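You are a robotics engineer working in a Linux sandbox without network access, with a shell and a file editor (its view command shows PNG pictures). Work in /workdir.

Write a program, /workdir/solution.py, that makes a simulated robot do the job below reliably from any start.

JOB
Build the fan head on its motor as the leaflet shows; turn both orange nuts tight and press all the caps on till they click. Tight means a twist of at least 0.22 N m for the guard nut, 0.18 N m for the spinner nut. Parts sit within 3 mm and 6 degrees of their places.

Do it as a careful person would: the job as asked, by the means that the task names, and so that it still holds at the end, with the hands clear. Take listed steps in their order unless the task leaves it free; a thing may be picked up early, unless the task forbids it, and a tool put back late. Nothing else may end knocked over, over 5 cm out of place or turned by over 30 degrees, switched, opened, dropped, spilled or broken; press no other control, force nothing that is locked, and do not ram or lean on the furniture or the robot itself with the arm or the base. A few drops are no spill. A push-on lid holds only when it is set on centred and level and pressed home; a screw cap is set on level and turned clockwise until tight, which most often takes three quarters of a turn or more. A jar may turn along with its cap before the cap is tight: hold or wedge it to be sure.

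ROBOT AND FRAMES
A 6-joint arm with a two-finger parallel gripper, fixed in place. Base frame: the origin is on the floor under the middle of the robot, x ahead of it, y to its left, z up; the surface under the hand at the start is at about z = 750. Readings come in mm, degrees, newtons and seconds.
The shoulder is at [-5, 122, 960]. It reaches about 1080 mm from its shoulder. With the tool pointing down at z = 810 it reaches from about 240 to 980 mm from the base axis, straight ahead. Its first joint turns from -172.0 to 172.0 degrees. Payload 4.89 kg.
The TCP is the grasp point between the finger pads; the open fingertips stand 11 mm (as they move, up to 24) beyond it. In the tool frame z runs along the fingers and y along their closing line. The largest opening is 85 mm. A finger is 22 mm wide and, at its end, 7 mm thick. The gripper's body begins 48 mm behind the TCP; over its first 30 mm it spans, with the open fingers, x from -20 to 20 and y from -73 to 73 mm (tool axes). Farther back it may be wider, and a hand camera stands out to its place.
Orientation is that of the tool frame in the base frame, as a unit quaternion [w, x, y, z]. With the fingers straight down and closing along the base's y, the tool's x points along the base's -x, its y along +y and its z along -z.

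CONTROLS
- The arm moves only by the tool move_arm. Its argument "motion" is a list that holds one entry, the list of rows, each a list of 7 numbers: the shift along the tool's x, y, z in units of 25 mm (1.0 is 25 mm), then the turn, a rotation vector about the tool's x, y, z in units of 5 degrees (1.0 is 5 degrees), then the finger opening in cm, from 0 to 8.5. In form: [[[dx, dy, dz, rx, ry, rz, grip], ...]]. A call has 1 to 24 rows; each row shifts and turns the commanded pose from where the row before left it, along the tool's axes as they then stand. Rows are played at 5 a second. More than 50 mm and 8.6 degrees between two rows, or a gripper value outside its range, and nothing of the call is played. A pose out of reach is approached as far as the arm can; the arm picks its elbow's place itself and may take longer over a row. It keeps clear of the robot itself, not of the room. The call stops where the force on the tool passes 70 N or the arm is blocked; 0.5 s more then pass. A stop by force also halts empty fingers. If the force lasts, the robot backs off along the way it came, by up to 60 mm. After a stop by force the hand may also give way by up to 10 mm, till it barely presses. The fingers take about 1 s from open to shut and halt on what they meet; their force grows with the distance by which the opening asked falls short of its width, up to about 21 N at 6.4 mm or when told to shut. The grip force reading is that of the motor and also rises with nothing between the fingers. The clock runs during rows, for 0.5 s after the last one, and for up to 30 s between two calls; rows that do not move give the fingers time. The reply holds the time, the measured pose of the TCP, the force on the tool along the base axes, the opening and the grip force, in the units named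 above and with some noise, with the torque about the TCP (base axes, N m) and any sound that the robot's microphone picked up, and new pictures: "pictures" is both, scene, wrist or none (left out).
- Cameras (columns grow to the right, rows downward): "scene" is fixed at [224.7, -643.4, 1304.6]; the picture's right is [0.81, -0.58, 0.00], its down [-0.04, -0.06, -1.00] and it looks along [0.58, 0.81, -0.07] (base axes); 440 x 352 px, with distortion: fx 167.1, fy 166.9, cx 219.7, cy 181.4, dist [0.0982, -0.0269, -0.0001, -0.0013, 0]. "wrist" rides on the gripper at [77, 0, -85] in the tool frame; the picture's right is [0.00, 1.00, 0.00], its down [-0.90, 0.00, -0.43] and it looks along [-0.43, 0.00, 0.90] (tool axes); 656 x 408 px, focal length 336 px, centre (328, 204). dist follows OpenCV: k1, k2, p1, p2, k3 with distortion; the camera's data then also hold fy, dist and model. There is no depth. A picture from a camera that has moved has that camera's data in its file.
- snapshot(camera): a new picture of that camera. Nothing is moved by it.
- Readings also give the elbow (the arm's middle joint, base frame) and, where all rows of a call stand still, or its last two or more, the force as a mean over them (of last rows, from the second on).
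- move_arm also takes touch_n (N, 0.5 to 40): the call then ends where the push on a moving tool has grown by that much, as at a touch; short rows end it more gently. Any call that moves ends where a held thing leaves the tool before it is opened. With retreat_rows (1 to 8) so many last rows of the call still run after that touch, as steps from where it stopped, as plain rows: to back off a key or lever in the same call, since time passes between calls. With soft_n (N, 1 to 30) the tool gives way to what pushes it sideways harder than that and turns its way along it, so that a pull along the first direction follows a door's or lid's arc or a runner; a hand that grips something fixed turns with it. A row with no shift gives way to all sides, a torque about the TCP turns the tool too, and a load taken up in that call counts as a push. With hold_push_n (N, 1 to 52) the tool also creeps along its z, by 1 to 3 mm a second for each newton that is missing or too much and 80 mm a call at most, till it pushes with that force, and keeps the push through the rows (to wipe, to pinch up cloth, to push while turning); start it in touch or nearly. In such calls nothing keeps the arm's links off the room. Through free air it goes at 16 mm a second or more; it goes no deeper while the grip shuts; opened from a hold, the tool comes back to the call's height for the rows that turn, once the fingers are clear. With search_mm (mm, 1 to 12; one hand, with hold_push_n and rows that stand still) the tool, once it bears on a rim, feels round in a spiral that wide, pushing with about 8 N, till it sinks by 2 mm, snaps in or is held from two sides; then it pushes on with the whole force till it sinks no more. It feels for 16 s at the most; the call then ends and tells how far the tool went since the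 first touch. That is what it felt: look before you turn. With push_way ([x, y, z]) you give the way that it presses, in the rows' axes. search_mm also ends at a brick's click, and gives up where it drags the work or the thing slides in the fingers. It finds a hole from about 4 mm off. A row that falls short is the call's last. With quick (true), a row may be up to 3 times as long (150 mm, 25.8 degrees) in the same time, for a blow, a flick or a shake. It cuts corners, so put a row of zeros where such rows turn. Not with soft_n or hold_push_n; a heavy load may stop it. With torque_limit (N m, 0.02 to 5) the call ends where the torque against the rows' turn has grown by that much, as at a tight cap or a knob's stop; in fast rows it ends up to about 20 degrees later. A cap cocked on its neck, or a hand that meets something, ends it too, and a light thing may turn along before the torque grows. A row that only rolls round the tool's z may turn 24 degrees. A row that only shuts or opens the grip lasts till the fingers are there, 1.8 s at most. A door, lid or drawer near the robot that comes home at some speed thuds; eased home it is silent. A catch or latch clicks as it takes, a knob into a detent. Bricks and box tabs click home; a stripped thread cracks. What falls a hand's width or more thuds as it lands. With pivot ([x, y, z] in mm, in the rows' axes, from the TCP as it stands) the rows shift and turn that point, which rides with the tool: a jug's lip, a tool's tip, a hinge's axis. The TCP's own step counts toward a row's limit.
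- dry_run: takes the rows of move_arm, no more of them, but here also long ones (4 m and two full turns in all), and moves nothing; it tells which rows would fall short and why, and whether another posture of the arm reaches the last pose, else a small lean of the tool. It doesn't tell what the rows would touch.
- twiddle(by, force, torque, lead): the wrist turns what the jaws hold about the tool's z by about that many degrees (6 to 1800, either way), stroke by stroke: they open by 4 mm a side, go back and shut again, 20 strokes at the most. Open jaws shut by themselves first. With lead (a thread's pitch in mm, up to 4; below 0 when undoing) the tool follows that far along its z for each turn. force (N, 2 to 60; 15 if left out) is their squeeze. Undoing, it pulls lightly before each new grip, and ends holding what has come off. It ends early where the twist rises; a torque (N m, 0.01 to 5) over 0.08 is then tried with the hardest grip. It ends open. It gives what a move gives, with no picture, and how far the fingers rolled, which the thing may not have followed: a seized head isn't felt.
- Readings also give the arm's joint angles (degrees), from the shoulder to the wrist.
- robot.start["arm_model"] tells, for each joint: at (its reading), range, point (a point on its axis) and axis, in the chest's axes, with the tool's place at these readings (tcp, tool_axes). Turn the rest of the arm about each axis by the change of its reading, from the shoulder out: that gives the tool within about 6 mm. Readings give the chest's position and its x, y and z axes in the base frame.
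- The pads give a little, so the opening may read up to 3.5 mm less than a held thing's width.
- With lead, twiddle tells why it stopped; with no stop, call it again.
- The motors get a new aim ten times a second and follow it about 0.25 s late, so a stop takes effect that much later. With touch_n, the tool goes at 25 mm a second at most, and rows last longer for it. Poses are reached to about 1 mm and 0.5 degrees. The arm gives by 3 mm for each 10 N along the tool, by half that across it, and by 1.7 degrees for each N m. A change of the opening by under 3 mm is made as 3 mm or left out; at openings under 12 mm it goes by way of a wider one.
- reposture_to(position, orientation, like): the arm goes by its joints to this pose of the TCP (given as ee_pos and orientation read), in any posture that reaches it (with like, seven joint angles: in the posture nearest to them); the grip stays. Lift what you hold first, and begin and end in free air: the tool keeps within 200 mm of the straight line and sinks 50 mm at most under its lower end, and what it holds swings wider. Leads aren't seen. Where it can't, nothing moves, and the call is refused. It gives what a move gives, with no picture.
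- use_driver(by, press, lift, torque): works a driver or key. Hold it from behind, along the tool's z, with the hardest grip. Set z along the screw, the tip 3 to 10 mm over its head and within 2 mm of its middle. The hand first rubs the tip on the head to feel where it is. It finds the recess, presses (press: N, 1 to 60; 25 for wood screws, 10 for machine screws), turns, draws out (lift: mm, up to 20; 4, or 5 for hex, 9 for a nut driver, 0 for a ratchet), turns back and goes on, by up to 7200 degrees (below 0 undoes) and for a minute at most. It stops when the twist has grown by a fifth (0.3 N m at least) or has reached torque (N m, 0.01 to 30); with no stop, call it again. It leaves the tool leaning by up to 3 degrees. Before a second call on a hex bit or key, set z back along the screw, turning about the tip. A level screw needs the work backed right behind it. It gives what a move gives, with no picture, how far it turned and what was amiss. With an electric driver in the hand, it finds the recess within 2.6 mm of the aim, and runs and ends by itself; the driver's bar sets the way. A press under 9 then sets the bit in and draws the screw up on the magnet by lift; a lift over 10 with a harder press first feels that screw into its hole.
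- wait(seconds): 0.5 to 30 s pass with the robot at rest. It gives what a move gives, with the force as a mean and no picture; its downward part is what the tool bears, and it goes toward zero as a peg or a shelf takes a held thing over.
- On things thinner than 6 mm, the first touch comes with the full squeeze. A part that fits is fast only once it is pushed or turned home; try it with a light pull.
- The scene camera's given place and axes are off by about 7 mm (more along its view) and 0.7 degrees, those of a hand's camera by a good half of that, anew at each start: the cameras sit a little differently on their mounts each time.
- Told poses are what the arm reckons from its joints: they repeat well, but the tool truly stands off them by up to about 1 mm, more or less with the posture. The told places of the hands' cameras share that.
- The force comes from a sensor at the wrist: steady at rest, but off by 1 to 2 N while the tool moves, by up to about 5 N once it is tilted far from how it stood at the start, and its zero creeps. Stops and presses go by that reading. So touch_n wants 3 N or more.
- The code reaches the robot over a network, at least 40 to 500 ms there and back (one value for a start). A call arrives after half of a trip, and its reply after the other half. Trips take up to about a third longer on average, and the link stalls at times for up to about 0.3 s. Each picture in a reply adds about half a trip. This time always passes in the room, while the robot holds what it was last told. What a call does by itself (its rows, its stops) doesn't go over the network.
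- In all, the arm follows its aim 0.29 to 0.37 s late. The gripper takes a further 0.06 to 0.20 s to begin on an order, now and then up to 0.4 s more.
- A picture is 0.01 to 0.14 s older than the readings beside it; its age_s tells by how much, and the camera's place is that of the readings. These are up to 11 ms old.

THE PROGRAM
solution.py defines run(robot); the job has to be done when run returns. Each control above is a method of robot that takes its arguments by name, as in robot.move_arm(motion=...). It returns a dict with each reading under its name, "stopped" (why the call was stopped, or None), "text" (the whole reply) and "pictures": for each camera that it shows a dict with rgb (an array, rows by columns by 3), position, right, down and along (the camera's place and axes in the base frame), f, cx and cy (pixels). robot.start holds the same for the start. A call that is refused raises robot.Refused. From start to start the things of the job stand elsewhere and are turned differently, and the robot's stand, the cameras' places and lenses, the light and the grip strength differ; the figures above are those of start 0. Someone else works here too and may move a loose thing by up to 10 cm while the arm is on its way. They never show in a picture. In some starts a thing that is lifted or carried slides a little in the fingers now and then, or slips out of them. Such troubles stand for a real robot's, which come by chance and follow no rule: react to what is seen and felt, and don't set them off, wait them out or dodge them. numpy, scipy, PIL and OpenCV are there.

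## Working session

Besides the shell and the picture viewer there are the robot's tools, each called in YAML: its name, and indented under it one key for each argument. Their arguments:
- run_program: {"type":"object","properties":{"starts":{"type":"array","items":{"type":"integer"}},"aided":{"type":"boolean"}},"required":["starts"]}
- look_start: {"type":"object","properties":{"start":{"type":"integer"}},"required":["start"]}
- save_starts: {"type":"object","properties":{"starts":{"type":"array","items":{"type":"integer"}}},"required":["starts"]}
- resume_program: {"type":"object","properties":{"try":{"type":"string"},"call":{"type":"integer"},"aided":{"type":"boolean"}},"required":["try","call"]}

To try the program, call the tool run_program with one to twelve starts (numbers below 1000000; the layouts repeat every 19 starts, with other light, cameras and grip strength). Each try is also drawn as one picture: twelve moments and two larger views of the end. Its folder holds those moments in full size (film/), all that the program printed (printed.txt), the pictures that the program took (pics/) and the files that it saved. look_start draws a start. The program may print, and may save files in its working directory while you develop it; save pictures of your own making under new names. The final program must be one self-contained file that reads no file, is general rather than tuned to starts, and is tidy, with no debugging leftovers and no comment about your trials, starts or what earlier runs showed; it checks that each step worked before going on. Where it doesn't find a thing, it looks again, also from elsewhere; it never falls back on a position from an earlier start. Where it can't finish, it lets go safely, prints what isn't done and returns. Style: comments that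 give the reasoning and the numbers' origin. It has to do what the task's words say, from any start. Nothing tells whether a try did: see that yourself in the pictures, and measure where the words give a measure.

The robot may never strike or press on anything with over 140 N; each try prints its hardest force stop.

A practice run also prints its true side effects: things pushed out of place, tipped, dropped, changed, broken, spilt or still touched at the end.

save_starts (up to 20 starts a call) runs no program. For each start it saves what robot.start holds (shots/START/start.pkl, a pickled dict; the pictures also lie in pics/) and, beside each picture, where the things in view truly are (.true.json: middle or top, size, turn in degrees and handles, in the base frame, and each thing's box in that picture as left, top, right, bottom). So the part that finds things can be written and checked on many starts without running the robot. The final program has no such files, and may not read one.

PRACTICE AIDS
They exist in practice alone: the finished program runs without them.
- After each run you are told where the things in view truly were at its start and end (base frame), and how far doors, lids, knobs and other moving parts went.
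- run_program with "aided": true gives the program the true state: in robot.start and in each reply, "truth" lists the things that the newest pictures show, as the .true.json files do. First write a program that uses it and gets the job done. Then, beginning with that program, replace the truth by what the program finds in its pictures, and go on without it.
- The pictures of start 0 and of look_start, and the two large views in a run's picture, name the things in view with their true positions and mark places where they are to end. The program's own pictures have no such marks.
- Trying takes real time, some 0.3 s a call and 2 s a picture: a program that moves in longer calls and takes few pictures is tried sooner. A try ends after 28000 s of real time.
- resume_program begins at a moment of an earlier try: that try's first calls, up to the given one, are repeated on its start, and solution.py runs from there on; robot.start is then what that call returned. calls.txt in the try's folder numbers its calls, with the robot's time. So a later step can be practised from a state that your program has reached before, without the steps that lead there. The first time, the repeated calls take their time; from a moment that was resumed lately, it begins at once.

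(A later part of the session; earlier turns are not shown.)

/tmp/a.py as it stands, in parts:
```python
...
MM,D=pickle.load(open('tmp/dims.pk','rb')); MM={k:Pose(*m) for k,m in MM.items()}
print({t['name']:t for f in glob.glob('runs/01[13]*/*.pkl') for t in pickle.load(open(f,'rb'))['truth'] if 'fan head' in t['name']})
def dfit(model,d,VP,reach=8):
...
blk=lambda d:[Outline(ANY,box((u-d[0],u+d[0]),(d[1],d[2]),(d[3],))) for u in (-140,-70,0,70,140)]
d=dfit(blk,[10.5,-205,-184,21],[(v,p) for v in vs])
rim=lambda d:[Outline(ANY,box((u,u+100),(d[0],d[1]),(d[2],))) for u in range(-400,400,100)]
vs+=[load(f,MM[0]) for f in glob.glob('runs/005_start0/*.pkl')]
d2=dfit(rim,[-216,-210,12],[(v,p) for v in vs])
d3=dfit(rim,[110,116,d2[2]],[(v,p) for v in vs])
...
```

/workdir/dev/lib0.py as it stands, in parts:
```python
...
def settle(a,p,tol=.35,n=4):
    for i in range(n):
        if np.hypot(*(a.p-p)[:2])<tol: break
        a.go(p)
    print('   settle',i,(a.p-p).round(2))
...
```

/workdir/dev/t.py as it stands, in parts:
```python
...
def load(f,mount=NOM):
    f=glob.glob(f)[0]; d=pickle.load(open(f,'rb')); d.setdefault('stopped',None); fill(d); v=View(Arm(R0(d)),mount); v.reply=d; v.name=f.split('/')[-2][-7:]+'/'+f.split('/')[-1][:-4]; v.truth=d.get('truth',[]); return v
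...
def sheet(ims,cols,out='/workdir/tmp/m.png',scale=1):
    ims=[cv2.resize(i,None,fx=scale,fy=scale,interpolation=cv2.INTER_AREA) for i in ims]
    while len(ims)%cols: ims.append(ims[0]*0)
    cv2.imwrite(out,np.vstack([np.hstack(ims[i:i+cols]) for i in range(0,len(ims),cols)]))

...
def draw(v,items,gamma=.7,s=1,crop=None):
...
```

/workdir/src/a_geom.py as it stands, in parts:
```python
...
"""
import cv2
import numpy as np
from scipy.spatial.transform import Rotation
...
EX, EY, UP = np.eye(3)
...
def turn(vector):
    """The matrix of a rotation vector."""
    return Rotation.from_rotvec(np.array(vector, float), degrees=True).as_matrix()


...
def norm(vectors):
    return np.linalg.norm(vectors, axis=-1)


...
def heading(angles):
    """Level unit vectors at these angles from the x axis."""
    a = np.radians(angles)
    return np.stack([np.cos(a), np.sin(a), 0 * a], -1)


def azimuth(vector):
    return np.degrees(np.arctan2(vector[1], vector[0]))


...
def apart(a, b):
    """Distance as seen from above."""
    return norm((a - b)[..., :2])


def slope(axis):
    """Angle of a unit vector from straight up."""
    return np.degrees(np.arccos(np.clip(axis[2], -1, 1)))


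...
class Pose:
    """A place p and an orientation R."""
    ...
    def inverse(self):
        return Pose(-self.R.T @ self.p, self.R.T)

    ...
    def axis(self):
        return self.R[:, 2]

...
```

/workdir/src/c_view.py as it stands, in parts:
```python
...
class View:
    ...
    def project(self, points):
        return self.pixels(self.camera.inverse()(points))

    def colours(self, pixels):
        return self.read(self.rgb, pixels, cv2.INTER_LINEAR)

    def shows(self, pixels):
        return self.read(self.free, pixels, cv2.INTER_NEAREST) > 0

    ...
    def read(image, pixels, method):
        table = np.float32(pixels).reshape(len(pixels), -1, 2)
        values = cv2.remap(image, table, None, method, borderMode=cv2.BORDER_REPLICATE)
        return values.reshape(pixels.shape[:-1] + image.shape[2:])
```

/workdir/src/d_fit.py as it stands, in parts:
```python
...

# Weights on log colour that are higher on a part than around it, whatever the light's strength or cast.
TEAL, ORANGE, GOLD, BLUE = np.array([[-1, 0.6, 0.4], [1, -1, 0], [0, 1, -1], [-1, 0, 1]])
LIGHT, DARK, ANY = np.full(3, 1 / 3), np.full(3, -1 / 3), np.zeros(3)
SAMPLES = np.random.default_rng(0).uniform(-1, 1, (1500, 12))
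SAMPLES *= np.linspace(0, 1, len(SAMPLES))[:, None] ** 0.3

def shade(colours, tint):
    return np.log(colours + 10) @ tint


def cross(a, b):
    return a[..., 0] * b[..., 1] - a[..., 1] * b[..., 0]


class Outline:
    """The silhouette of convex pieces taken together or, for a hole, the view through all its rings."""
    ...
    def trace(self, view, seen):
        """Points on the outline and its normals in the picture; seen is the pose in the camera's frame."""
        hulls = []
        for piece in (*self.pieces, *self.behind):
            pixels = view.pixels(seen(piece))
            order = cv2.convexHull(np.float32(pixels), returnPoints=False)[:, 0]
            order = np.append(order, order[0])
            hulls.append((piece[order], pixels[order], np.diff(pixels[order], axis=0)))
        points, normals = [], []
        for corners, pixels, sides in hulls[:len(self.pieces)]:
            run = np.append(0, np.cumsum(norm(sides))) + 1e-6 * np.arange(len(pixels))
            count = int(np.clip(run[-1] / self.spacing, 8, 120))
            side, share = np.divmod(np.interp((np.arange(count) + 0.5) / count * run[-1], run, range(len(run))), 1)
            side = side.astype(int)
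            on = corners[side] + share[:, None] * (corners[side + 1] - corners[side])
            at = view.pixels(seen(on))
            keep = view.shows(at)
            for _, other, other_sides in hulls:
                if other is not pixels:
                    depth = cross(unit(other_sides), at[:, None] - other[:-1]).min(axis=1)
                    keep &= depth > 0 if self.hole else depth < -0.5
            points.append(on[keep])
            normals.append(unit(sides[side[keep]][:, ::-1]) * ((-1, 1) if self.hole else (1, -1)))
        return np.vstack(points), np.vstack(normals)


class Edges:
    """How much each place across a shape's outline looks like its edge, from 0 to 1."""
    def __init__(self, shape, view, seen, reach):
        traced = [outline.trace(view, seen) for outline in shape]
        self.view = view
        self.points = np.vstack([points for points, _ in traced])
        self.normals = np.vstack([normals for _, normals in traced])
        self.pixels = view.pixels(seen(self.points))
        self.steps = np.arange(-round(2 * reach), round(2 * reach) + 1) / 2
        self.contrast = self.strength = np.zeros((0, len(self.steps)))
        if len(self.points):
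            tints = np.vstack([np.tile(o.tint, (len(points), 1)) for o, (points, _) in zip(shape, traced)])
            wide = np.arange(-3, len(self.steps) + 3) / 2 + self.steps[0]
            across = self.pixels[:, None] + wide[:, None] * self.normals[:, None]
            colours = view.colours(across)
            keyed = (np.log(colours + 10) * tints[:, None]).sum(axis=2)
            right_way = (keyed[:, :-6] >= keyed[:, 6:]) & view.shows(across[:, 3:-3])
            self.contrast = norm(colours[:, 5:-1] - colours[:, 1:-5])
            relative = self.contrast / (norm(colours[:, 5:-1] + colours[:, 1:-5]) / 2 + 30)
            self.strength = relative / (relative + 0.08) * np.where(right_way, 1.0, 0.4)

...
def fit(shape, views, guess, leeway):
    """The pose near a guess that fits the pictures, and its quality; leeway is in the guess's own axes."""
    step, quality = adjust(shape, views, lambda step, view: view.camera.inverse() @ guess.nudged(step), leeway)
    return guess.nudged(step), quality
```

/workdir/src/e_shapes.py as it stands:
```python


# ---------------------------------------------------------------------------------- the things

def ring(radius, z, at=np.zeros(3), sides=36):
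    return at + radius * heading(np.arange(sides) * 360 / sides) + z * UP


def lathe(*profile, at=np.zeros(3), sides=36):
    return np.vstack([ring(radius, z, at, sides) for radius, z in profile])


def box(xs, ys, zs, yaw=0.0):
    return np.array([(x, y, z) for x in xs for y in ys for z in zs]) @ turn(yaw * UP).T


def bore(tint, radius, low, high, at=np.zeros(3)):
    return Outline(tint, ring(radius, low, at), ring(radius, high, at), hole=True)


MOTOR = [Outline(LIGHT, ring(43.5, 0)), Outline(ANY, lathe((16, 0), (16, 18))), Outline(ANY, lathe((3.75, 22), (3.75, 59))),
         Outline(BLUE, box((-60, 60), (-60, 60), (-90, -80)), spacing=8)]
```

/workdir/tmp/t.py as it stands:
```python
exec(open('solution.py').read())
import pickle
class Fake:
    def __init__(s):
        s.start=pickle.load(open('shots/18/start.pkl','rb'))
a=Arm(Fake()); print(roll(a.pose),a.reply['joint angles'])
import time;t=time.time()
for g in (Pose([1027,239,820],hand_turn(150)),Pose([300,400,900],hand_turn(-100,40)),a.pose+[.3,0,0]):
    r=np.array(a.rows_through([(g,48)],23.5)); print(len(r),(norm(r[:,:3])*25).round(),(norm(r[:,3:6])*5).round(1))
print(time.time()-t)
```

View /workdir/tmp/m.png

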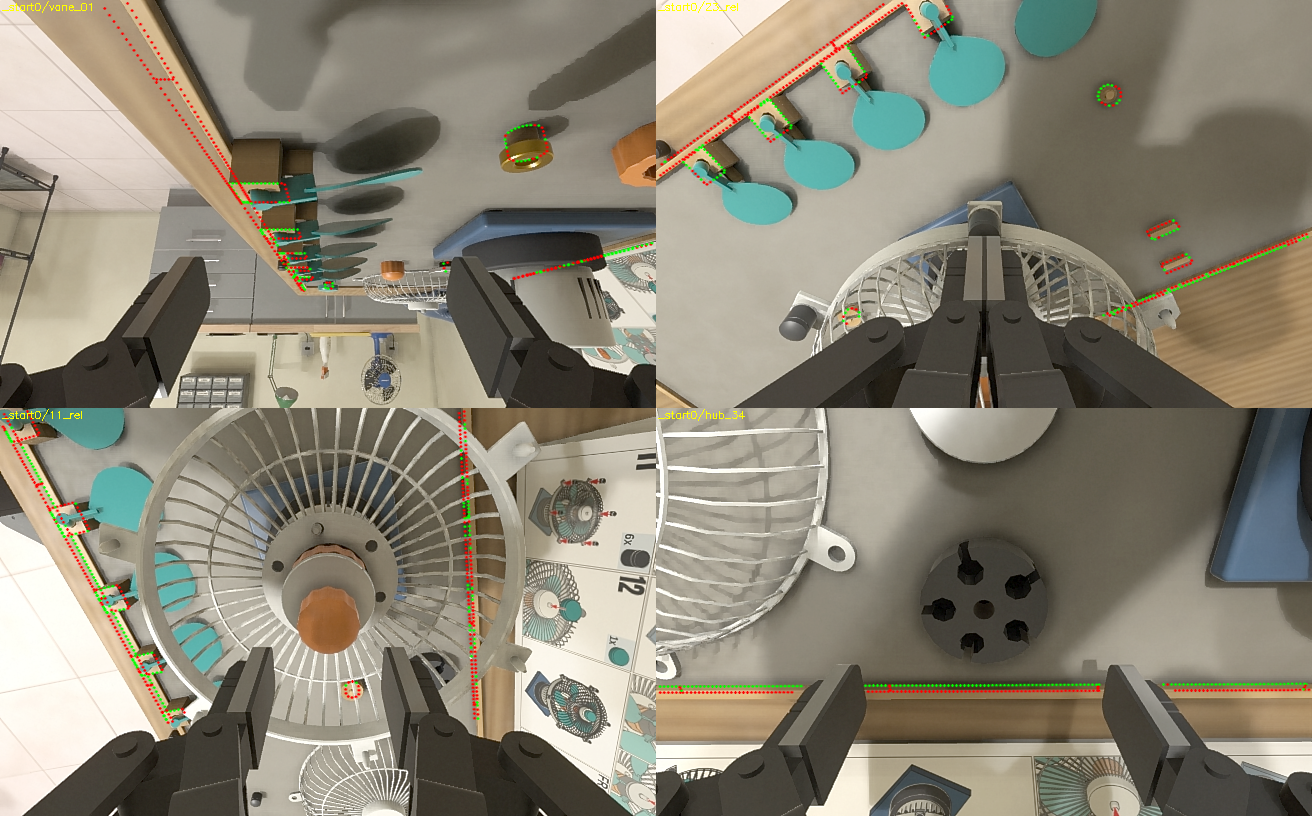

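```bash
cd /workdir && python3 - <<'EOF'
s=open('/tmp/a.py').read()
s=s[:s.index('d3=dfit')].replace("[-216,-210,12]","[-215,-209,4]").replace("print({t['name']","#").replace("[10.5,-205,-184,21]","[11,-206,-184,21]")
s+="\ndfit(lambda d:[Outline(ANY,box((u-d[0],u+d[0]),(d[1],d[2]),(d[3],))) for u in (-140,-70,70,140)],[8,-184,-170,13],[(v,p) for v in vs[:10]])"
exec(s)
EOF
python3 - <<'EOF'
s=open('src/d_fit.py').read()
a=s.index("# Weights on log colour"); b=s.index("SAMPLES = ")
s=s[:a]+'''# Weights on log colour: whatever the light's strength or cast, a part reads about 1 above the tray.
TEAL, ORANGE, GOLD, BLUE = np.array([[-2, 1.2, 0.8], [2.5, -2.5, 0], [0, 1.4, -1.4], [-2.5, 0, 2.5]], np.float32)
LIGHT, DARK, ANY = np.array([[0.3, 1.2, 2.1], [-2.8, -1, 0.8], [0, 0, 0]], np.float32)
'''+s[b:]
a=s.index("def shade("); b=s.index("def cross(")
s=s[:a]+'''def stands_out(inside, outside, tints):
    """How far two colours differ the way the tint says; ANY takes a difference in brightness either way."""
    ratio = np.log((inside + 10) / (outside + 10))
    return np.where(tints.any(axis=-1), np.einsum("...c,...c", ratio, tints), np.abs(ratio @ LIGHT))


'''+s[b:]
s=s.replace('''        return np.vstack(points), np.vstack(normals)


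class Edges:''','''        points = np.vstack(points)
        return points, np.vstack(normals), np.tile(self.tint, (len(points), 1))


def trace(shape, view, seen):
    """Points, normals and tints of a shape, which is a list of outlines."""
    return [np.vstack(column) for column in zip(*(outline.trace(view, seen) for outline in shape))]


class Edges:''')
s=s.replace('''        traced = [outline.trace(view, seen) for outline in shape]
        self.view = view
        self.points = np.vstack([points for points, _ in traced])
        self.normals = np.vstack([normals for _, normals in traced])
        self.pixels = view.pixels(seen(self.points))
''','''        points, normals, tints = trace(shape, view, seen)
        pixels = view.pixels(seen(points))
        shown = view.shows(pixels)
        self.view, self.points, self.normals, self.pixels = view, points[shown], normals[shown], pixels[shown]
''')
s=s.replace('''            tints = np.vstack([np.tile(o.tint, (len(points), 1)) for o, (points, _) in zip(shape, traced)])
''','')
s=s.replace('''            keyed = (np.log(colours + 10) * tints[:, None]).sum(axis=2)
            right_way = (keyed[:, :-6] >= keyed[:, 6:]) & view.shows(across[:, 3:-3])
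''','''            right_way = np.clip(4 * stands_out(colours[:, :-6], colours[:, 6:], tints[shown, None]), 0, 1)
''').replace("np.where(right_way, 1.0, 0.4)","(0.3 + 0.7 * right_way * view.shows(across[:, 3:-3]))")
s=s.replace("            keep = view.shows(at)\n","            keep = np.ones(count, bool)\n")
s+='''

def likeness(shape, views, pose, shifts, margin=2.5, most=48):
    """For each shift of a pose, how well the colours a margin inside and outside the outline suit it."""
    total, count = np.zeros(len(shifts)), np.zeros(len(shifts))
    for view in views:
        seen = view.camera.inverse() @ pose
        if seen.p[2] < 40 or np.any(np.abs(view.pixels(seen.p) - view.centre) > view.centre + 60):
            continue
        traced = trace(shape, view, seen)
        points, normals, tints = (column[::1 + len(column) // most] for column in traced)
        pixels = view.pixels(seen(points) + (shifts @ view.camera.R)[:, None])
        out = normals * max(2.0, margin * view.focal / seen.p[2])
        shown = view.shows(pixels + out)
        suits = stands_out(view.colours(pixels - out), view.colours(pixels + out), tints)
        total += (np.clip(suits, -0.5, 1) * shown).mean(axis=1)
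        count += shown.mean(axis=1)
    return total / np.maximum(count + 0.1, 0.6)
'''
open('src/d_fit.py','w').write(s)
s=open('src/c_view.py').read()
s=s.replace('''        table = np.float32(pixels).reshape(len(pixels), -1, 2)
''','''        if not pixels.size:
            return np.zeros(pixels.shape[:-1] + image.shape[2:])
        table = np.float32(pixels).reshape(len(pixels), -1, 2)
''')
open('src/c_view.py','w').write(s)
s=open('src/e_shapes.py').read()
s=s[:s.index('MOTOR = ')]+'''def blade():
    """A vane's blade: half its width along its length, pitched by 22 degrees with a slight twist."""
    x = np.array([19.1, 22.3, 26.4, 31.2, 36.5, 42.1, 47.8, 53.3, 58.4, 62.9, 66.6, 69.3, 71.0, 71.6])
    half = np.array([4.2, 9.4, 15.4, 21.6, 26.0, 28.0, 28.1, 27.1, 24.7, 21.3, 17.0, 12.0, 7.0, 1.8])
    across = half[:, None] * heading(22.2 - 0.19 * (x - 45))[:, [2, 0, 1]]
    return np.vstack([x[:, None] * EX + side * across + z * UP for side in (-1, 1) for z in (-5.1, -3.9)])


@dataclass(eq=False)
class Kind:
    """A kind of part. Its frame has z up from the middle of its underside."""
    name: str
    radius: float
    height: float
    shape: list
    period: float = 0.0   # it looks the same after this turn; 0 where its turn does not matter
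    count: int = 1


SIX, FIVE = np.arange(0, 360, 60), np.arange(0, 360, 72)
PIN_CIRCLE, SOCKET_CIRCLE = 111.3, 16.5

# All sizes are fitted to the parts' edges in close pictures from several sides.
MOTOR = Kind("motor", 60, 150, [
    Outline(LIGHT, lathe((43, 88), (42.4, 89.4), (41, 90)), behind=[lathe((43, 76), (43, 50))]),
    Outline(ANY, lathe((15.9, 90), (15.9, 107))),
    Outline(ANY, lathe((3.9, 112), (3.9, 148.1))),
    Outline(BLUE, np.vstack([box((-59.7, 59.7), (-59.7, 59.7), (2, 12.3)), box((-58.2, 58.2), (-58.2, 58.2), [13.8])]),
            behind=[lathe((46, 90), (56, 30), (56, 10))], spacing=6)], period=90)
REAR_RIM = [
    Outline(LIGHT, lathe((101.5, 25), (101.5, 38.7), sides=72), *[box((100, 118.8), (-8, 8), (36.2, 38.7), a) for a in SIX]),
    Outline(LIGHT, ring(97.8, 25, sides=72), ring(97.8, 38.7, sides=72), hole=True)]
REAR_GUARD = Kind("rear guard", 119, 52, REAR_RIM + [
    Outline(LIGHT, lathe((42.8, 0.3), (42.8, 3.3))), bore(LIGHT, 16.8, 0.3, 3.3),
    *[bore(LIGHT, 3.9, 0.3, 3.3, 34 * heading(a)) for a in SIX]], period=60)
FRONT_GUARD = Kind("front guard", 119, 51, [
    Outline(LIGHT, ring(101.5, 1.9, sides=72),
            *[np.vstack([lathe((7.4, 0), (7.4, 3), at=111 * heading(a), sides=16), box([100], (-7.4, 7.4), (0, 3), a)])
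              for a in SIX]),
    Outline(LIGHT, lathe((25, 37.4), (25, 48.9), (22, 51))),
    *[bore(LIGHT, 3.9, 0, 3, PIN_CIRCLE * heading(a)) for a in SIX]], period=60)
WASHER = Kind("guard washer", 25, 3, [Outline(DARK, lathe((24.9, -0.4), (24.9, 2.6))), bore(DARK, 17.3, -0.4, 2.6)])
GUARD_NUT = Kind("guard nut", 25, 14, [Outline(ORANGE, lathe((24.4, -0.3), (24.4, 13.7))), bore(ORANGE, 16.6, -0.3, 13.7)])
COLLAR = Kind("drive collar", 9.5, 6, [
    Outline(GOLD, lathe((9, 0), (9.6, 0.6), (9.6, 5.4), (9, 6))), Outline(ANY, ring(4, 6))])
HUB = Kind("vane hub", 26, 16, [
    Outline(DARK, lathe((25.8, 0), (25.8, 16))), Outline(DARK, ring(4.2, 16)),
    *[Outline(DARK, ring(5, 16, SOCKET_CIRCLE * heading(a)), box((18, 25.8), (-1.95, 1.95), [16], a), spacing=3)
      for a in FIVE]], period=72)
DISC = Kind("clamp disc", 26, 5, [Outline(ANY, lathe((25.9, 0.1), (25.9, 4.9))), Outline(ANY, ring(4.2, 4.5))])
SPINNER = Kind("spinner nut", 15, 22, [Outline(ORANGE, lathe((14.8, 0.6), (14.8, 14.5), (12, 19.2), (8, 21.6), (3, 22.4)))])
RIM_CAP = Kind("rim cap", 7, 14, [Outline(DARK, lathe((6.7, 0.1), (6.7, 11.7), (4, 13.6), (1, 14.1)), spacing=3)], count=6)
HUB_CAP = Kind("hub cap", 19, 10.5, [Outline(TEAL, lathe((19.1, 0.1), (19.1, 6.2), (15.8, 10.5)))])
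# A vane's frame is at the top of its peg instead, with x toward the blade.
VANE = Kind("vane", 4.5, 0, [
    Outline(TEAL, lathe((4.5, 0), (4.5, -11.3)), box((0, 24.2), (-1.4, 1.4), (0, -11.3)), blade(), spacing=3)],
    period=360, count=5)
BLADE_MIDDLE = np.array([46.0, 0.0, -4.5])
BLADE_FROM_AFAR = [Outline(TEAL, ring(25.5, 12))]
PARTS = [REAR_GUARD, FRONT_GUARD, VANE, GUARD_NUT, SPINNER, HUB_CAP, COLLAR, HUB, WASHER, DISC, RIM_CAP]
'''
open('src/e_shapes.py','w').write(s)
s=open('src/a_geom.py').read()
s=s.replace("import cv2\n","from dataclasses import dataclass\n\nimport cv2\n")
open('src/a_geom.py','w').write(s)
EOF
cat > src/f_find.py <<'EOF'


# ------------------------------------------------------------------------------ finding things

# The tray in the motor's frame: x along its length, y away from the vanes' blocks, z from its floor.
TRAY_LOW, TRAY_HIGH, TABLE = np.array([-430.0, -215.0]), np.array([430.0, 125.0]), -8.0
STANDS = [(-155, 70, 9.0), (-155, -85, 8.0), (155, -10, 9.0), (365, -164, 6.0)]
BLOCKS = [np.array([x, -195.0, 0.0]) for x in (-140, -70, 0, 70, 140)]
HERE = np.zeros((1, 3))


@dataclass(eq=False)
class Thing:
    kind: Kind
    pose: Pose
    quality: float = 0.0

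    @property
    def middle(self):
        return self.pose(BLADE_MIDDLE if self.kind is VANE else self.kind.height / 2 * UP)


def on_ground(tray, places):
    """These places, let down onto the table, the tray or a stand."""
    local = tray.inverse()(places)
    local[..., 2] = np.where(((local[..., :2] > TRAY_LOW) & (local[..., :2] < TRAY_HIGH)).all(axis=-1), 0, TABLE)
    for stand in STANDS:
        local[..., 2] = np.where(apart(local, np.array(stand)) < 8, stand[2], local[..., 2])
    return tray(local)


def grid(xs, ys):
    return np.stack(np.meshgrid(xs, ys, [0.0]), axis=-1)[:, :, 0]


def scan(shape, views, frame, low, high, settle, margin=2.5):
    """Tries a shape all over a rectangle of a frame and gives the likely places, the best first."""
    step, tile = 1.2 * margin, 30
    places = settle(frame(grid(*(np.arange(a, b + step, step) for a, b in zip(low, high)))))
    scores = np.zeros(places.shape[:2], np.float32)
    for i in range(0, places.shape[0], tile):
        for j in range(0, places.shape[1], tile):
            block = places[i:i + tile, j:j + tile]
            middle = block.mean(axis=(0, 1))
            scores[i:i + tile, j:j + tile] = likeness(
                shape, views, Pose(middle, frame.R), block.reshape(-1, 3) - middle, margin).reshape(block.shape[:2])
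    peaks = (scores >= cv2.dilate(scores, np.ones((7, 7), np.uint8))) & (scores > 0.15)
    return places[peaks][np.argsort(-scores[peaks])]


def facing(views, place, most=3):
    """The nearest views that show a place."""
    inside = [v for v in views if np.all(np.abs(v.project(place) - v.centre) < v.centre - 4)]
    shown = [v for v in inside if v.shows(v.project(place[None]))[0]]
    return sorted(shown or inside, key=lambda v: norm(v.camera.p - place))[:most]


def judge(kind, views, guess, leeway, shape=None):
    """Fits a part. Its quality needs both sharp edges along the outline and the right colours across it."""
    shape = shape or kind.shape
    pose, sharp = fit(shape, views, guess, leeway)
    return Thing(kind, pose, np.sqrt(sharp * max(0.0, likeness(shape, views, pose, HERE, 1.0, 200)[0])))


def recognise(kind, views, place):
    """The best fit of a part that stands at about this place, however it is turned."""
    views = facing(views, place + kind.height / 2 * UP)
    if kind is VANE:
        # On its block a vane droops by 9 degrees, or tips on until its blade lies on the tray.
        attitudes = [(turn(9 * EY), 16), (turn(21 * EY) @ turn(-20 * EX), 11)]
        guesses = [Pose(place + z * UP, turn(yaw * UP) @ R) @ Pose(-BLADE_MIDDLE)
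                   for R, z in attitudes for yaw in range(0, 360, 10)]
        leeway = (5, 7, 4, 8, 6, 8)
    else:
        step = 170 / kind.radius
        guesses = [Pose(place, turn(yaw * UP)) for yaw in np.arange(0, kind.period or 1, step)]
        leeway = (4, 4, 0.3, 0, 0, step if kind.period else 0)
    around = grid([-3, 0, 3], [-3, 0, 3]).reshape(-1, 3)
    scores = np.array([likeness(kind.shape, views, guess, around, 1.5, 200) for guess in guesses])
    best, shift = np.unravel_index(scores.argmax(), scores.shape)
    return judge(kind, views, guesses[best] + around[shift], leeway)
EOF
cat > dev/tfind.py <<'EOF'
exec(open('/workdir/dev/t.py').read())
MM,D=pickle.load(open('tmp/dims.pk','rb')); MM={k:Pose(*m) for k,m in MM.items()}
for s in (5,9,16,18):
    vs=[load(f,MM[s]) for f in sorted(glob.glob(f'runs/011_start{s}/survey*.pkl'))]
    K=pickle.load(open(f'runs/011_start{s}/known.pk','rb')); m=[t for t in K if t['name']=='motor housing'][0]['centre']
    tray=Pose([m[0],m[1],pickle.load(open(f'runs/011_start{s}/touch.pk','rb'))['ee_pos'][2]-173.8],turn(-45*UP))
    for k in PARTS:
        t0=time.time(); T=[np.array(t['centre']) for t in K if t['name'].endswith(k.name)]
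        c=scan(BLADE_FROM_AFAR if k is VANE else k.shape,vs,tray,(-470,-265),(500,160),lambda p:on_ground(tray,p),5 if k is VANE else 2.5); t1=time.time(); out=[]
        for p in c[:k.count+3]:
            th=recognise(k,vs,p); e=min(apart(th.pose([33.5,0,-5]) if k is VANE else th.middle,t) for t in T); out.append(f'{th.quality:.2f}'+(f'({e:.1f})' if e<8 else 'x'))
        print(s,k.name.ljust(13),f'{t1-t0:.1f} {time.time()-t1:.1f} |',*out)
EOF
python3 dev/tfind.py
```

```text
[667.89 393.97 758.9 ] -45.080117885498645
[  11.15 -207.45 -184.7    20.78] 0.6863576024770737 1091
[-215.22 -209.64    4.39] 0.5374429151415825 5387
[   7.52 -185.69 -172.27   14.66] 0.9779644254595041 613
5 rear guard    1.8 2.1 | 0.81(0.6) 0.16x 0.20x 0.19x
5 front guard   1.7 1.2 | 0.20x 0.74(0.7) 0.25x 0.25x
5 vane          0.2 1.7 | 0.77(0.5) 0.78(0.1) 0.79(0.7) 0.78(0.2) 0.78(0.1) 0.27x 0.31x 0.21x
5 guard nut     0.5 0.1 | 0.82(0.3) 0.12x 0.14x 0.14x
5 spinner nut   0.3 0.1 | 0.76(0.9) 0.29x 0.17x 0.19x
5 hub cap       0.3 0.1 | 0.69(0.7) 0.33x 0.31x 0.33x
5 drive collar  0.3 0.1 | 0.75(0.0) 0.41x 0.37x 0.38x
5 vane hub      0.8 0.2 | 0.72(1.4) 0.33x 0.33x 0.33x
5 guard washer  0.4 0.1 | 0.64(7.4) 0.65(0.7) 0.45x 0.25x
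5 clamp disc    0.4 0.0 | 0.61x 0.60x 0.66x 0.58x
5 rim cap       0.2 0.1 | 0.76(0.5) 0.57(0.6) 0.75(0.3) 0.75(0.5) 0.77(0.2) 0.49x 0.52x 0.47x 0.64x
9 rear guard    1.2 1.2 | 0.77(1.8) 0.13x 0.18x 0.15x
9 front guard   1.7 0.9 | 0.24x 0.68(1.0) 0.26x 0.17x
9 vane          0.1 1.1 | 0.76(1.4) 0.75(0.4) 0.74(0.9) 0.77(0.5) 0.74(0.9) 0.26x 0.23x 0.30x
9 guard nut     0.5 0.1 | 0.74(1.1) 0.12x 0.11x 0.12x
9 spinner nut   0.3 0.1 | 0.73(0.8) 0.20x 0.27x 0.26x
9 hub cap       0.3 0.1 | 0.63(1.0) 0.33x 0.34x 0.30x
9 drive collar  0.3 0.1 | 0.58(0.8) 0.31x 0.32x 0.34x
9 vane hub      0.8 0.2 | 0.69(0.4) 0.30x 0.28x 0.31x
9 guard washer  0.4 0.1 | 0.66x 0.46x 0.31x 0.26x
9 clamp disc    0.4 0.0 | 0.65x 0.58x 0.54x 0.62x
9 rim cap       0.2 0.1 | 0.79(0.3) 0.77(0.2) 0.66(1.3) 0.56(7.1) 0.72(0.2) 0.52(2.1) 0.45x 0.47x 0.42x
16 rear guard    1.2 0.8 | 0.72(0.2) 0.21x 0.13x 0.17x
16 front guard   1.0 1.0 | 0.71(0.9) 0.25x 0.25x 0.23x
16 vane          0.1 1.2 | 0.76(0.2) 0.78(1.1) 0.79(0.6) 0.78(0.3) 0.75(0.8) 0.27x 0.31x 0.25x
16 guard nut     0.5 0.1 | 0.77(0.3) 0.16x 0.16x 0.14x
16 spinner nut   0.3 0.1 | 0.75(0.8) 0.27x 0.22x 0.18x
16 hub cap       0.3 0.1 | 0.70(0.7) 0.36x 0.34x 0.31x
16 drive collar  0.3 0.1 | 0.74(0.7) 0.39x 0.33x 0.36x
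16 vane hub      0.7 0.2 | 0.69(0.7) 0.34x 0.37x 0.33x
16 guard washer  0.5 0.1 | 0.70(1.2) 0.46x 0.27x 0.28x
16 clamp disc    0.4 0.0 | 0.56x 0.62x 0.64x 0.61x
16 rim cap       0.2 0.1 | 0.87(0.4) 0.82(0.8) 0.76(0.7) 0.77(0.7) 0.73(0.5) 0.72(1.0) 0.50x 0.60x 0.44x
18 rear guard    1.2 1.9 | 0.82(1.3) 0.17x 0.14x 0.25x
18 front guard   1.0 0.6 | 0.70(0.6) 0.25x 0.28x 0.19x
18 vane          0.1 1.1 | 0.79(0.2) 0.79(0.6) 0.78(0.1) 0.79(0.7) 0.81(0.1) 0.27x 0.28x 0.32x
18 guard nut     0.5 0.1 | 0.77(0.8) 0.14x 0.13x 0.13x
18 spinner nut   0.3 0.1 | 0.79(0.5) 0.27x 0.19x 0.17x
18 hub cap       0.3 0.1 | 0.72(0.7) 0.33x 0.31x 0.35x
18 drive collar  0.3 0.1 | 0.73(1.1) 0.39x 0.38x 0.37x
18 vane hub      0.7 0.2 | 0.76(0.7) 0.33x 0.31x 0.33x
18 guard washer  0.4 0.1 | 0.63x 0.48x 0.34x 0.31x
18 clamp disc    0.4 0.0 | 0.61x 0.61x 0.61x 0.61x
18 rim cap       0.2 0.1 | 0.76(0.5) 0.82(0.6) 0.84(0.4) 0.79(0.4) 0.52(5.4) 0.48(5.6) 0.49x 0.44x 0.65x
```

```bash
cd /workdir && cat > /tmp/a.py <<'EOF'
exec(open('/workdir/dev/t.py').read())
MM,D=pickle.load(open('tmp/dims.pk','rb')); MM={k:Pose(*m) for k,m in MM.items()}
F=Pose([885,169.5,759],turn(-15*UP)); R=Pose([444,611.5,759],turn(-15*UP))
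dome=[Outline(ANY,lathe((102,0),(101,12),(96,24),(85,33),(65,39),(25,40)))]
dish=[Outline(ANY,lathe((43,0),(70,2),(88,8),(98,17),(102,26)))]
ims=[draw(load(f'runs/005_start0/{f}.pkl',MM[0]),[(dome,F),(dish,R)]) for f in('front_42','disc_33','rear_11','nut_18')]
ims[1]=draw(load('runs/006_start0/vane_01.pkl',MM[0]),[(dome,F)],s=4,crop=(164,102))
ims[3]=draw(load('runs/006_start0/vane_08.pkl',MM[0]),[(dish,R)],s=4,crop=(164,102))
sheet(ims,2,scale=.8)
EOF
python3 /tmp/a.py
```

```text
(no output)
```

View /workdir/tmp/m.png

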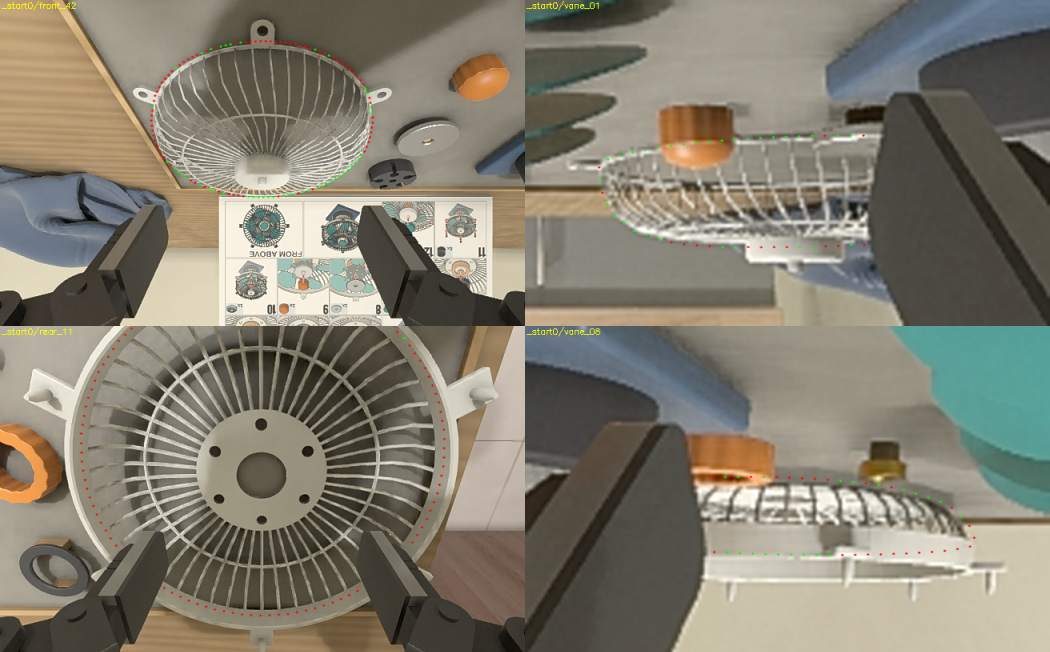

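```bash
cd /workdir && python3 - <<'EOF'
s=open('src/f_find.py').read()
s=s.replace("np.array(stand)) < 8","np.array(stand)) < 14")
a=s.index("def recognise(")
s=s[:a]+'''def best_guess(kind, views, guesses):
    around = grid([-3, 0, 3], [-3, 0, 3]).reshape(-1, 3)
    scores = np.array([likeness(kind.shape, views, guess, around, 1.5, 200) for guess in guesses])
    best, shift = np.unravel_index(scores.argmax(), scores.shape)
    return guesses[best] + around[shift]


def on_its_side(kind, place, yaw):
    return Pose(place + kind.radius * UP - kind.height / 2 * heading(yaw), turn(yaw * UP) @ turn(90 * EY))


def recognise(kind, views, place):
    """The best fit of a part that rests at about this place, however it is turned."""
    views = facing(views, place + kind.height / 2 * UP)
    if kind is VANE:
        # On its block a vane droops by 9 degrees, or tips on until its blade lies on the tray.
        attitudes = [(turn(9 * EY), 16), (turn(21 * EY) @ turn(-20 * EX), 11)]
        guesses = [Pose(place + z * UP, turn(yaw * UP) @ R) @ Pose(-BLADE_MIDDLE)
                   for R, z in attitudes for yaw in range(0, 360, 10)]
        return judge(kind, views, best_guess(kind, views[:1], guesses), (5, 7, 4, 8, 6, 8))
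    step = 400 / kind.radius if kind.period else 0
    guesses = [Pose(place, turn(yaw * UP)) for yaw in np.arange(0, kind.period or 1, step or 1)]
    found = judge(kind, views, best_guess(kind, views, guesses), (4, 4, 0.3, 0, 0, step))
    if kind is RIM_CAP:
        for yaw in range(0, 360, 45):
            lying = judge(kind, views, on_its_side(kind, found.pose.p, yaw), (0.3, 3, 3, 25, 0, 0))
            if lying.quality > found.quality:
                found = lying
    return found
'''
s=s.replace('''if self.kind is VANE else self.kind.height / 2 * UP)
''','''if self.kind is VANE else self.kind.height / 2 * UP)

    @property
    def lying(self):
        return slope(self.pose.axis) > 60
''')
open('src/f_find.py','w').write(s)
s=open('src/e_shapes.py').read()
s=s.replace("[Outline(ANY, lathe((25.9, 0.1), (25.9, 4.9))), Outline(ANY, ring(4.2, 4.5))]","[Outline(2 * LIGHT, lathe((25.9, 0.1), (25.9, 4.9))), Outline(DARK, ring(4.2, 4.5))]")
open('src/e_shapes.py','w').write(s)
EOF
cat > dev/tcap.py <<'EOF'
exec(open('/workdir/dev/t.py').read())
MM,D=pickle.load(open('tmp/dims.pk','rb')); MM={k:Pose(*m) for k,m in MM.items()}
ims=[]
for s in (5,9,16,18):
    K=pickle.load(open(f'runs/011_start{s}/known.pk','rb')); m=[t for t in K if t['name']=='motor housing'][0]['centre']
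    tray=Pose([m[0],m[1],pickle.load(open(f'runs/011_start{s}/touch.pk','rb'))['ee_pos'][2]-173.8],turn(-45*UP))
    for f in sorted(glob.glob(f'runs/011_start{s}/rimcap*.pkl')+glob.glob(f'runs/011_start{s}/lying*.pkl')):
        v=load(f,MM[s]); t=min([t for t in K if t['name']=='rim cap' and (t['tilt']>30 or 'lying' not in f)],key=lambda t:apart(np.array(t['centre']),v.hand.p)); l=tray.inverse()(t['centre'])[:2]
        c=scan(RIM_CAP.shape,[v],tray,l-18,l+18,lambda p:on_ground(tray,p),1.5)
        up=judge(RIM_CAP,[v],Pose(c[0]),(4,4,.3,0,0,0)); L=[judge(RIM_CAP,[v],on_its_side(RIM_CAP,up.pose.p,y),(0.3,3,3,25,0,0)) for y in range(0,360,45)]
        b=max(L,key=lambda t:t.quality); r=max([x for x in L if x.pose.axis@b.pose.axis<.8],key=lambda t:t.quality)
        print(s,v.name[-9:],t['tilt'],t['yaw'],t['centre'][2],f'up {up.quality:.2f} ({apart(up.middle,np.array(t["centre"])):.1f}) lying {b.quality:.2f} {azimuth(b.pose.axis):.0f} ({apart(b.middle,np.array(t["centre"])):.1f}) next {r.quality:.2f} {azimuth(r.pose.axis):.0f}')
        if t['tilt']>30 or up.quality<b.quality+.02: w=b if b.quality>up.quality else up; ims.append(draw(v,[(RIM_CAP.shape,w.pose)],.5,3,(56,56)))
sheet(ims,8)
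EOF
python3 dev/tcap.py
```

```text
5 /lying_20 88 -55.0 757.0 up 0.56 (3.4) lying 0.56 -44 (3.3) next 0.55 50
5 /lying_21 88 -55.0 757.0 up 0.51 (3.4) lying 0.51 46 (2.6) next 0.50 87
5 /lying_22 88 -55.0 757.0 up 0.44 (1.0) lying 0.44 -140 (1.0) next 0.43 41
5 /lying_23 88 -55.0 757.0 up 0.50 (2.6) lying 0.52 -54 (2.2) next 0.52 -139
5 /lying_24 88 -55.0 757.0 up 0.48 (2.1) lying 0.64 -139 (1.2) next 0.62 35
5 rimcap_17 0 1.0 757.0 up 0.34 (0.2) lying 0.39 -97 (1.3) next 0.35 51
5 rimcap_18 0 1.0 765.0 up 0.47 (0.5) lying 0.48 -142 (1.8) next 0.45 39
5 rimcap_19 88 -55.0 757.0 up 0.40 (1.4) lying 0.41 36 (1.7) next 0.38 -175
5 rimcap_27 0 -132.0 765.0 up 0.46 (0.4) lying 0.44 39 (0.9) next 0.42 -143
5 rimcap_28 0 -11.0 765.0 up 0.36 (0.9) lying 0.42 41 (1.0) next 0.42 136
5 rimcap_29 0 -45.0 765.0 up 0.49 (0.5) lying 0.48 40 (1.1) next 0.47 -142
9 /lying_18 87 125.0 757.0 up 0.54 (4.0) lying 0.58 -131 (4.2) next 0.57 140
9 /lying_19 87 125.0 757.0 up 0.43 (3.4) lying 0.48 -47 (4.4) next 0.48 132
9 /lying_20 87 125.0 757.0 up 0.34 (3.0) lying 0.36 -137 (1.5) next 0.36 133
9 /lying_21 87 125.0 757.0 up 0.42 (2.2) lying 0.50 -43 (2.2) next 0.49 -132
9 /lying_22 87 125.0 757.0 up 0.48 (1.9) lying 0.54 -140 (1.2) next 0.53 39
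9 /lying_23 87 125.0 757.0 up 0.62 (0.9) lying 0.61 39 (2.6) next 0.61 -142
9 rimcap_17 87 125.0 757.0 up 0.34 (1.7) lying 0.37 36 (2.6) next 0.35 -55
9 rimcap_24 0 -17.0 757.0 up 0.26 (0.5) lying 0.33 -94 (1.7) next 0.33 47
9 rimcap_26 0 -111.0 757.0 up 0.72 (0.5) lying 0.62 -137 (1.5) next 0.59 43
9 rimcap_28 0 -45.0 765.0 up 0.78 (0.8) lying 0.66 46 (0.6) next 0.64 -136
9 rimcap_29 0 -45.0 765.0 up 0.75 (0.9) lying 0.63 44 (0.6) next 0.61 -135
9 rimcap_30 0 56.0 765.0 up 0.74 (0.5) lying 0.62 -136 (1.6) next 0.61 45
16 rimcap_17 0 -56.0 765.0 up 0.73 (0.8) lying 0.64 50 (0.4) next 0.64 -141
16 rimcap_18 0 -148.0 757.0 up 0.54 (0.8) lying 0.51 42 (0.9) next 0.50 -140
16 rimcap_20 0 -42.0 757.0 up 0.68 (0.7) lying 0.63 -137 (1.2) next 0.60 43
16 rimcap_21 0 43.0 757.0 up 0.77 (0.3) lying 0.67 -135 (1.1) next 0.67 49
16 rimcap_23 0 86.0 757.0 up 0.75 (1.1) lying 0.66 -134 (1.6) next 0.63 45
16 rimcap_24 0 -45.0 765.0 up 0.80 (0.3) lying 0.68 -139 (1.5) next 0.67 45
18 rimcap_17 0 109.0 765.0 up 0.50 (0.4) lying 0.47 39 (1.0) next 0.47 -141
18 rimcap_18 0 -144.0 757.0 up 0.30 (0.2) lying 0.35 -140 (1.4) next 0.34 49
18 rimcap_19 0 -54.0 757.0 up 0.26 (0.4) lying 0.36 41 (1.5) next 0.32 144
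18 rimcap_22 0 116.0 757.0 up 0.49 (0.1) lying 0.46 -140 (1.1) next 0.44 4
18 rimcap_23 0 -45.0 765.0 up 0.46 (0.8) lying 0.42 42 (0.9) next 0.41 -140
18 rimcap_24 0 -45.0 765.0 up 0.32 (13.9) lying 0.34 134 (15.3) next 0.33 -42
```

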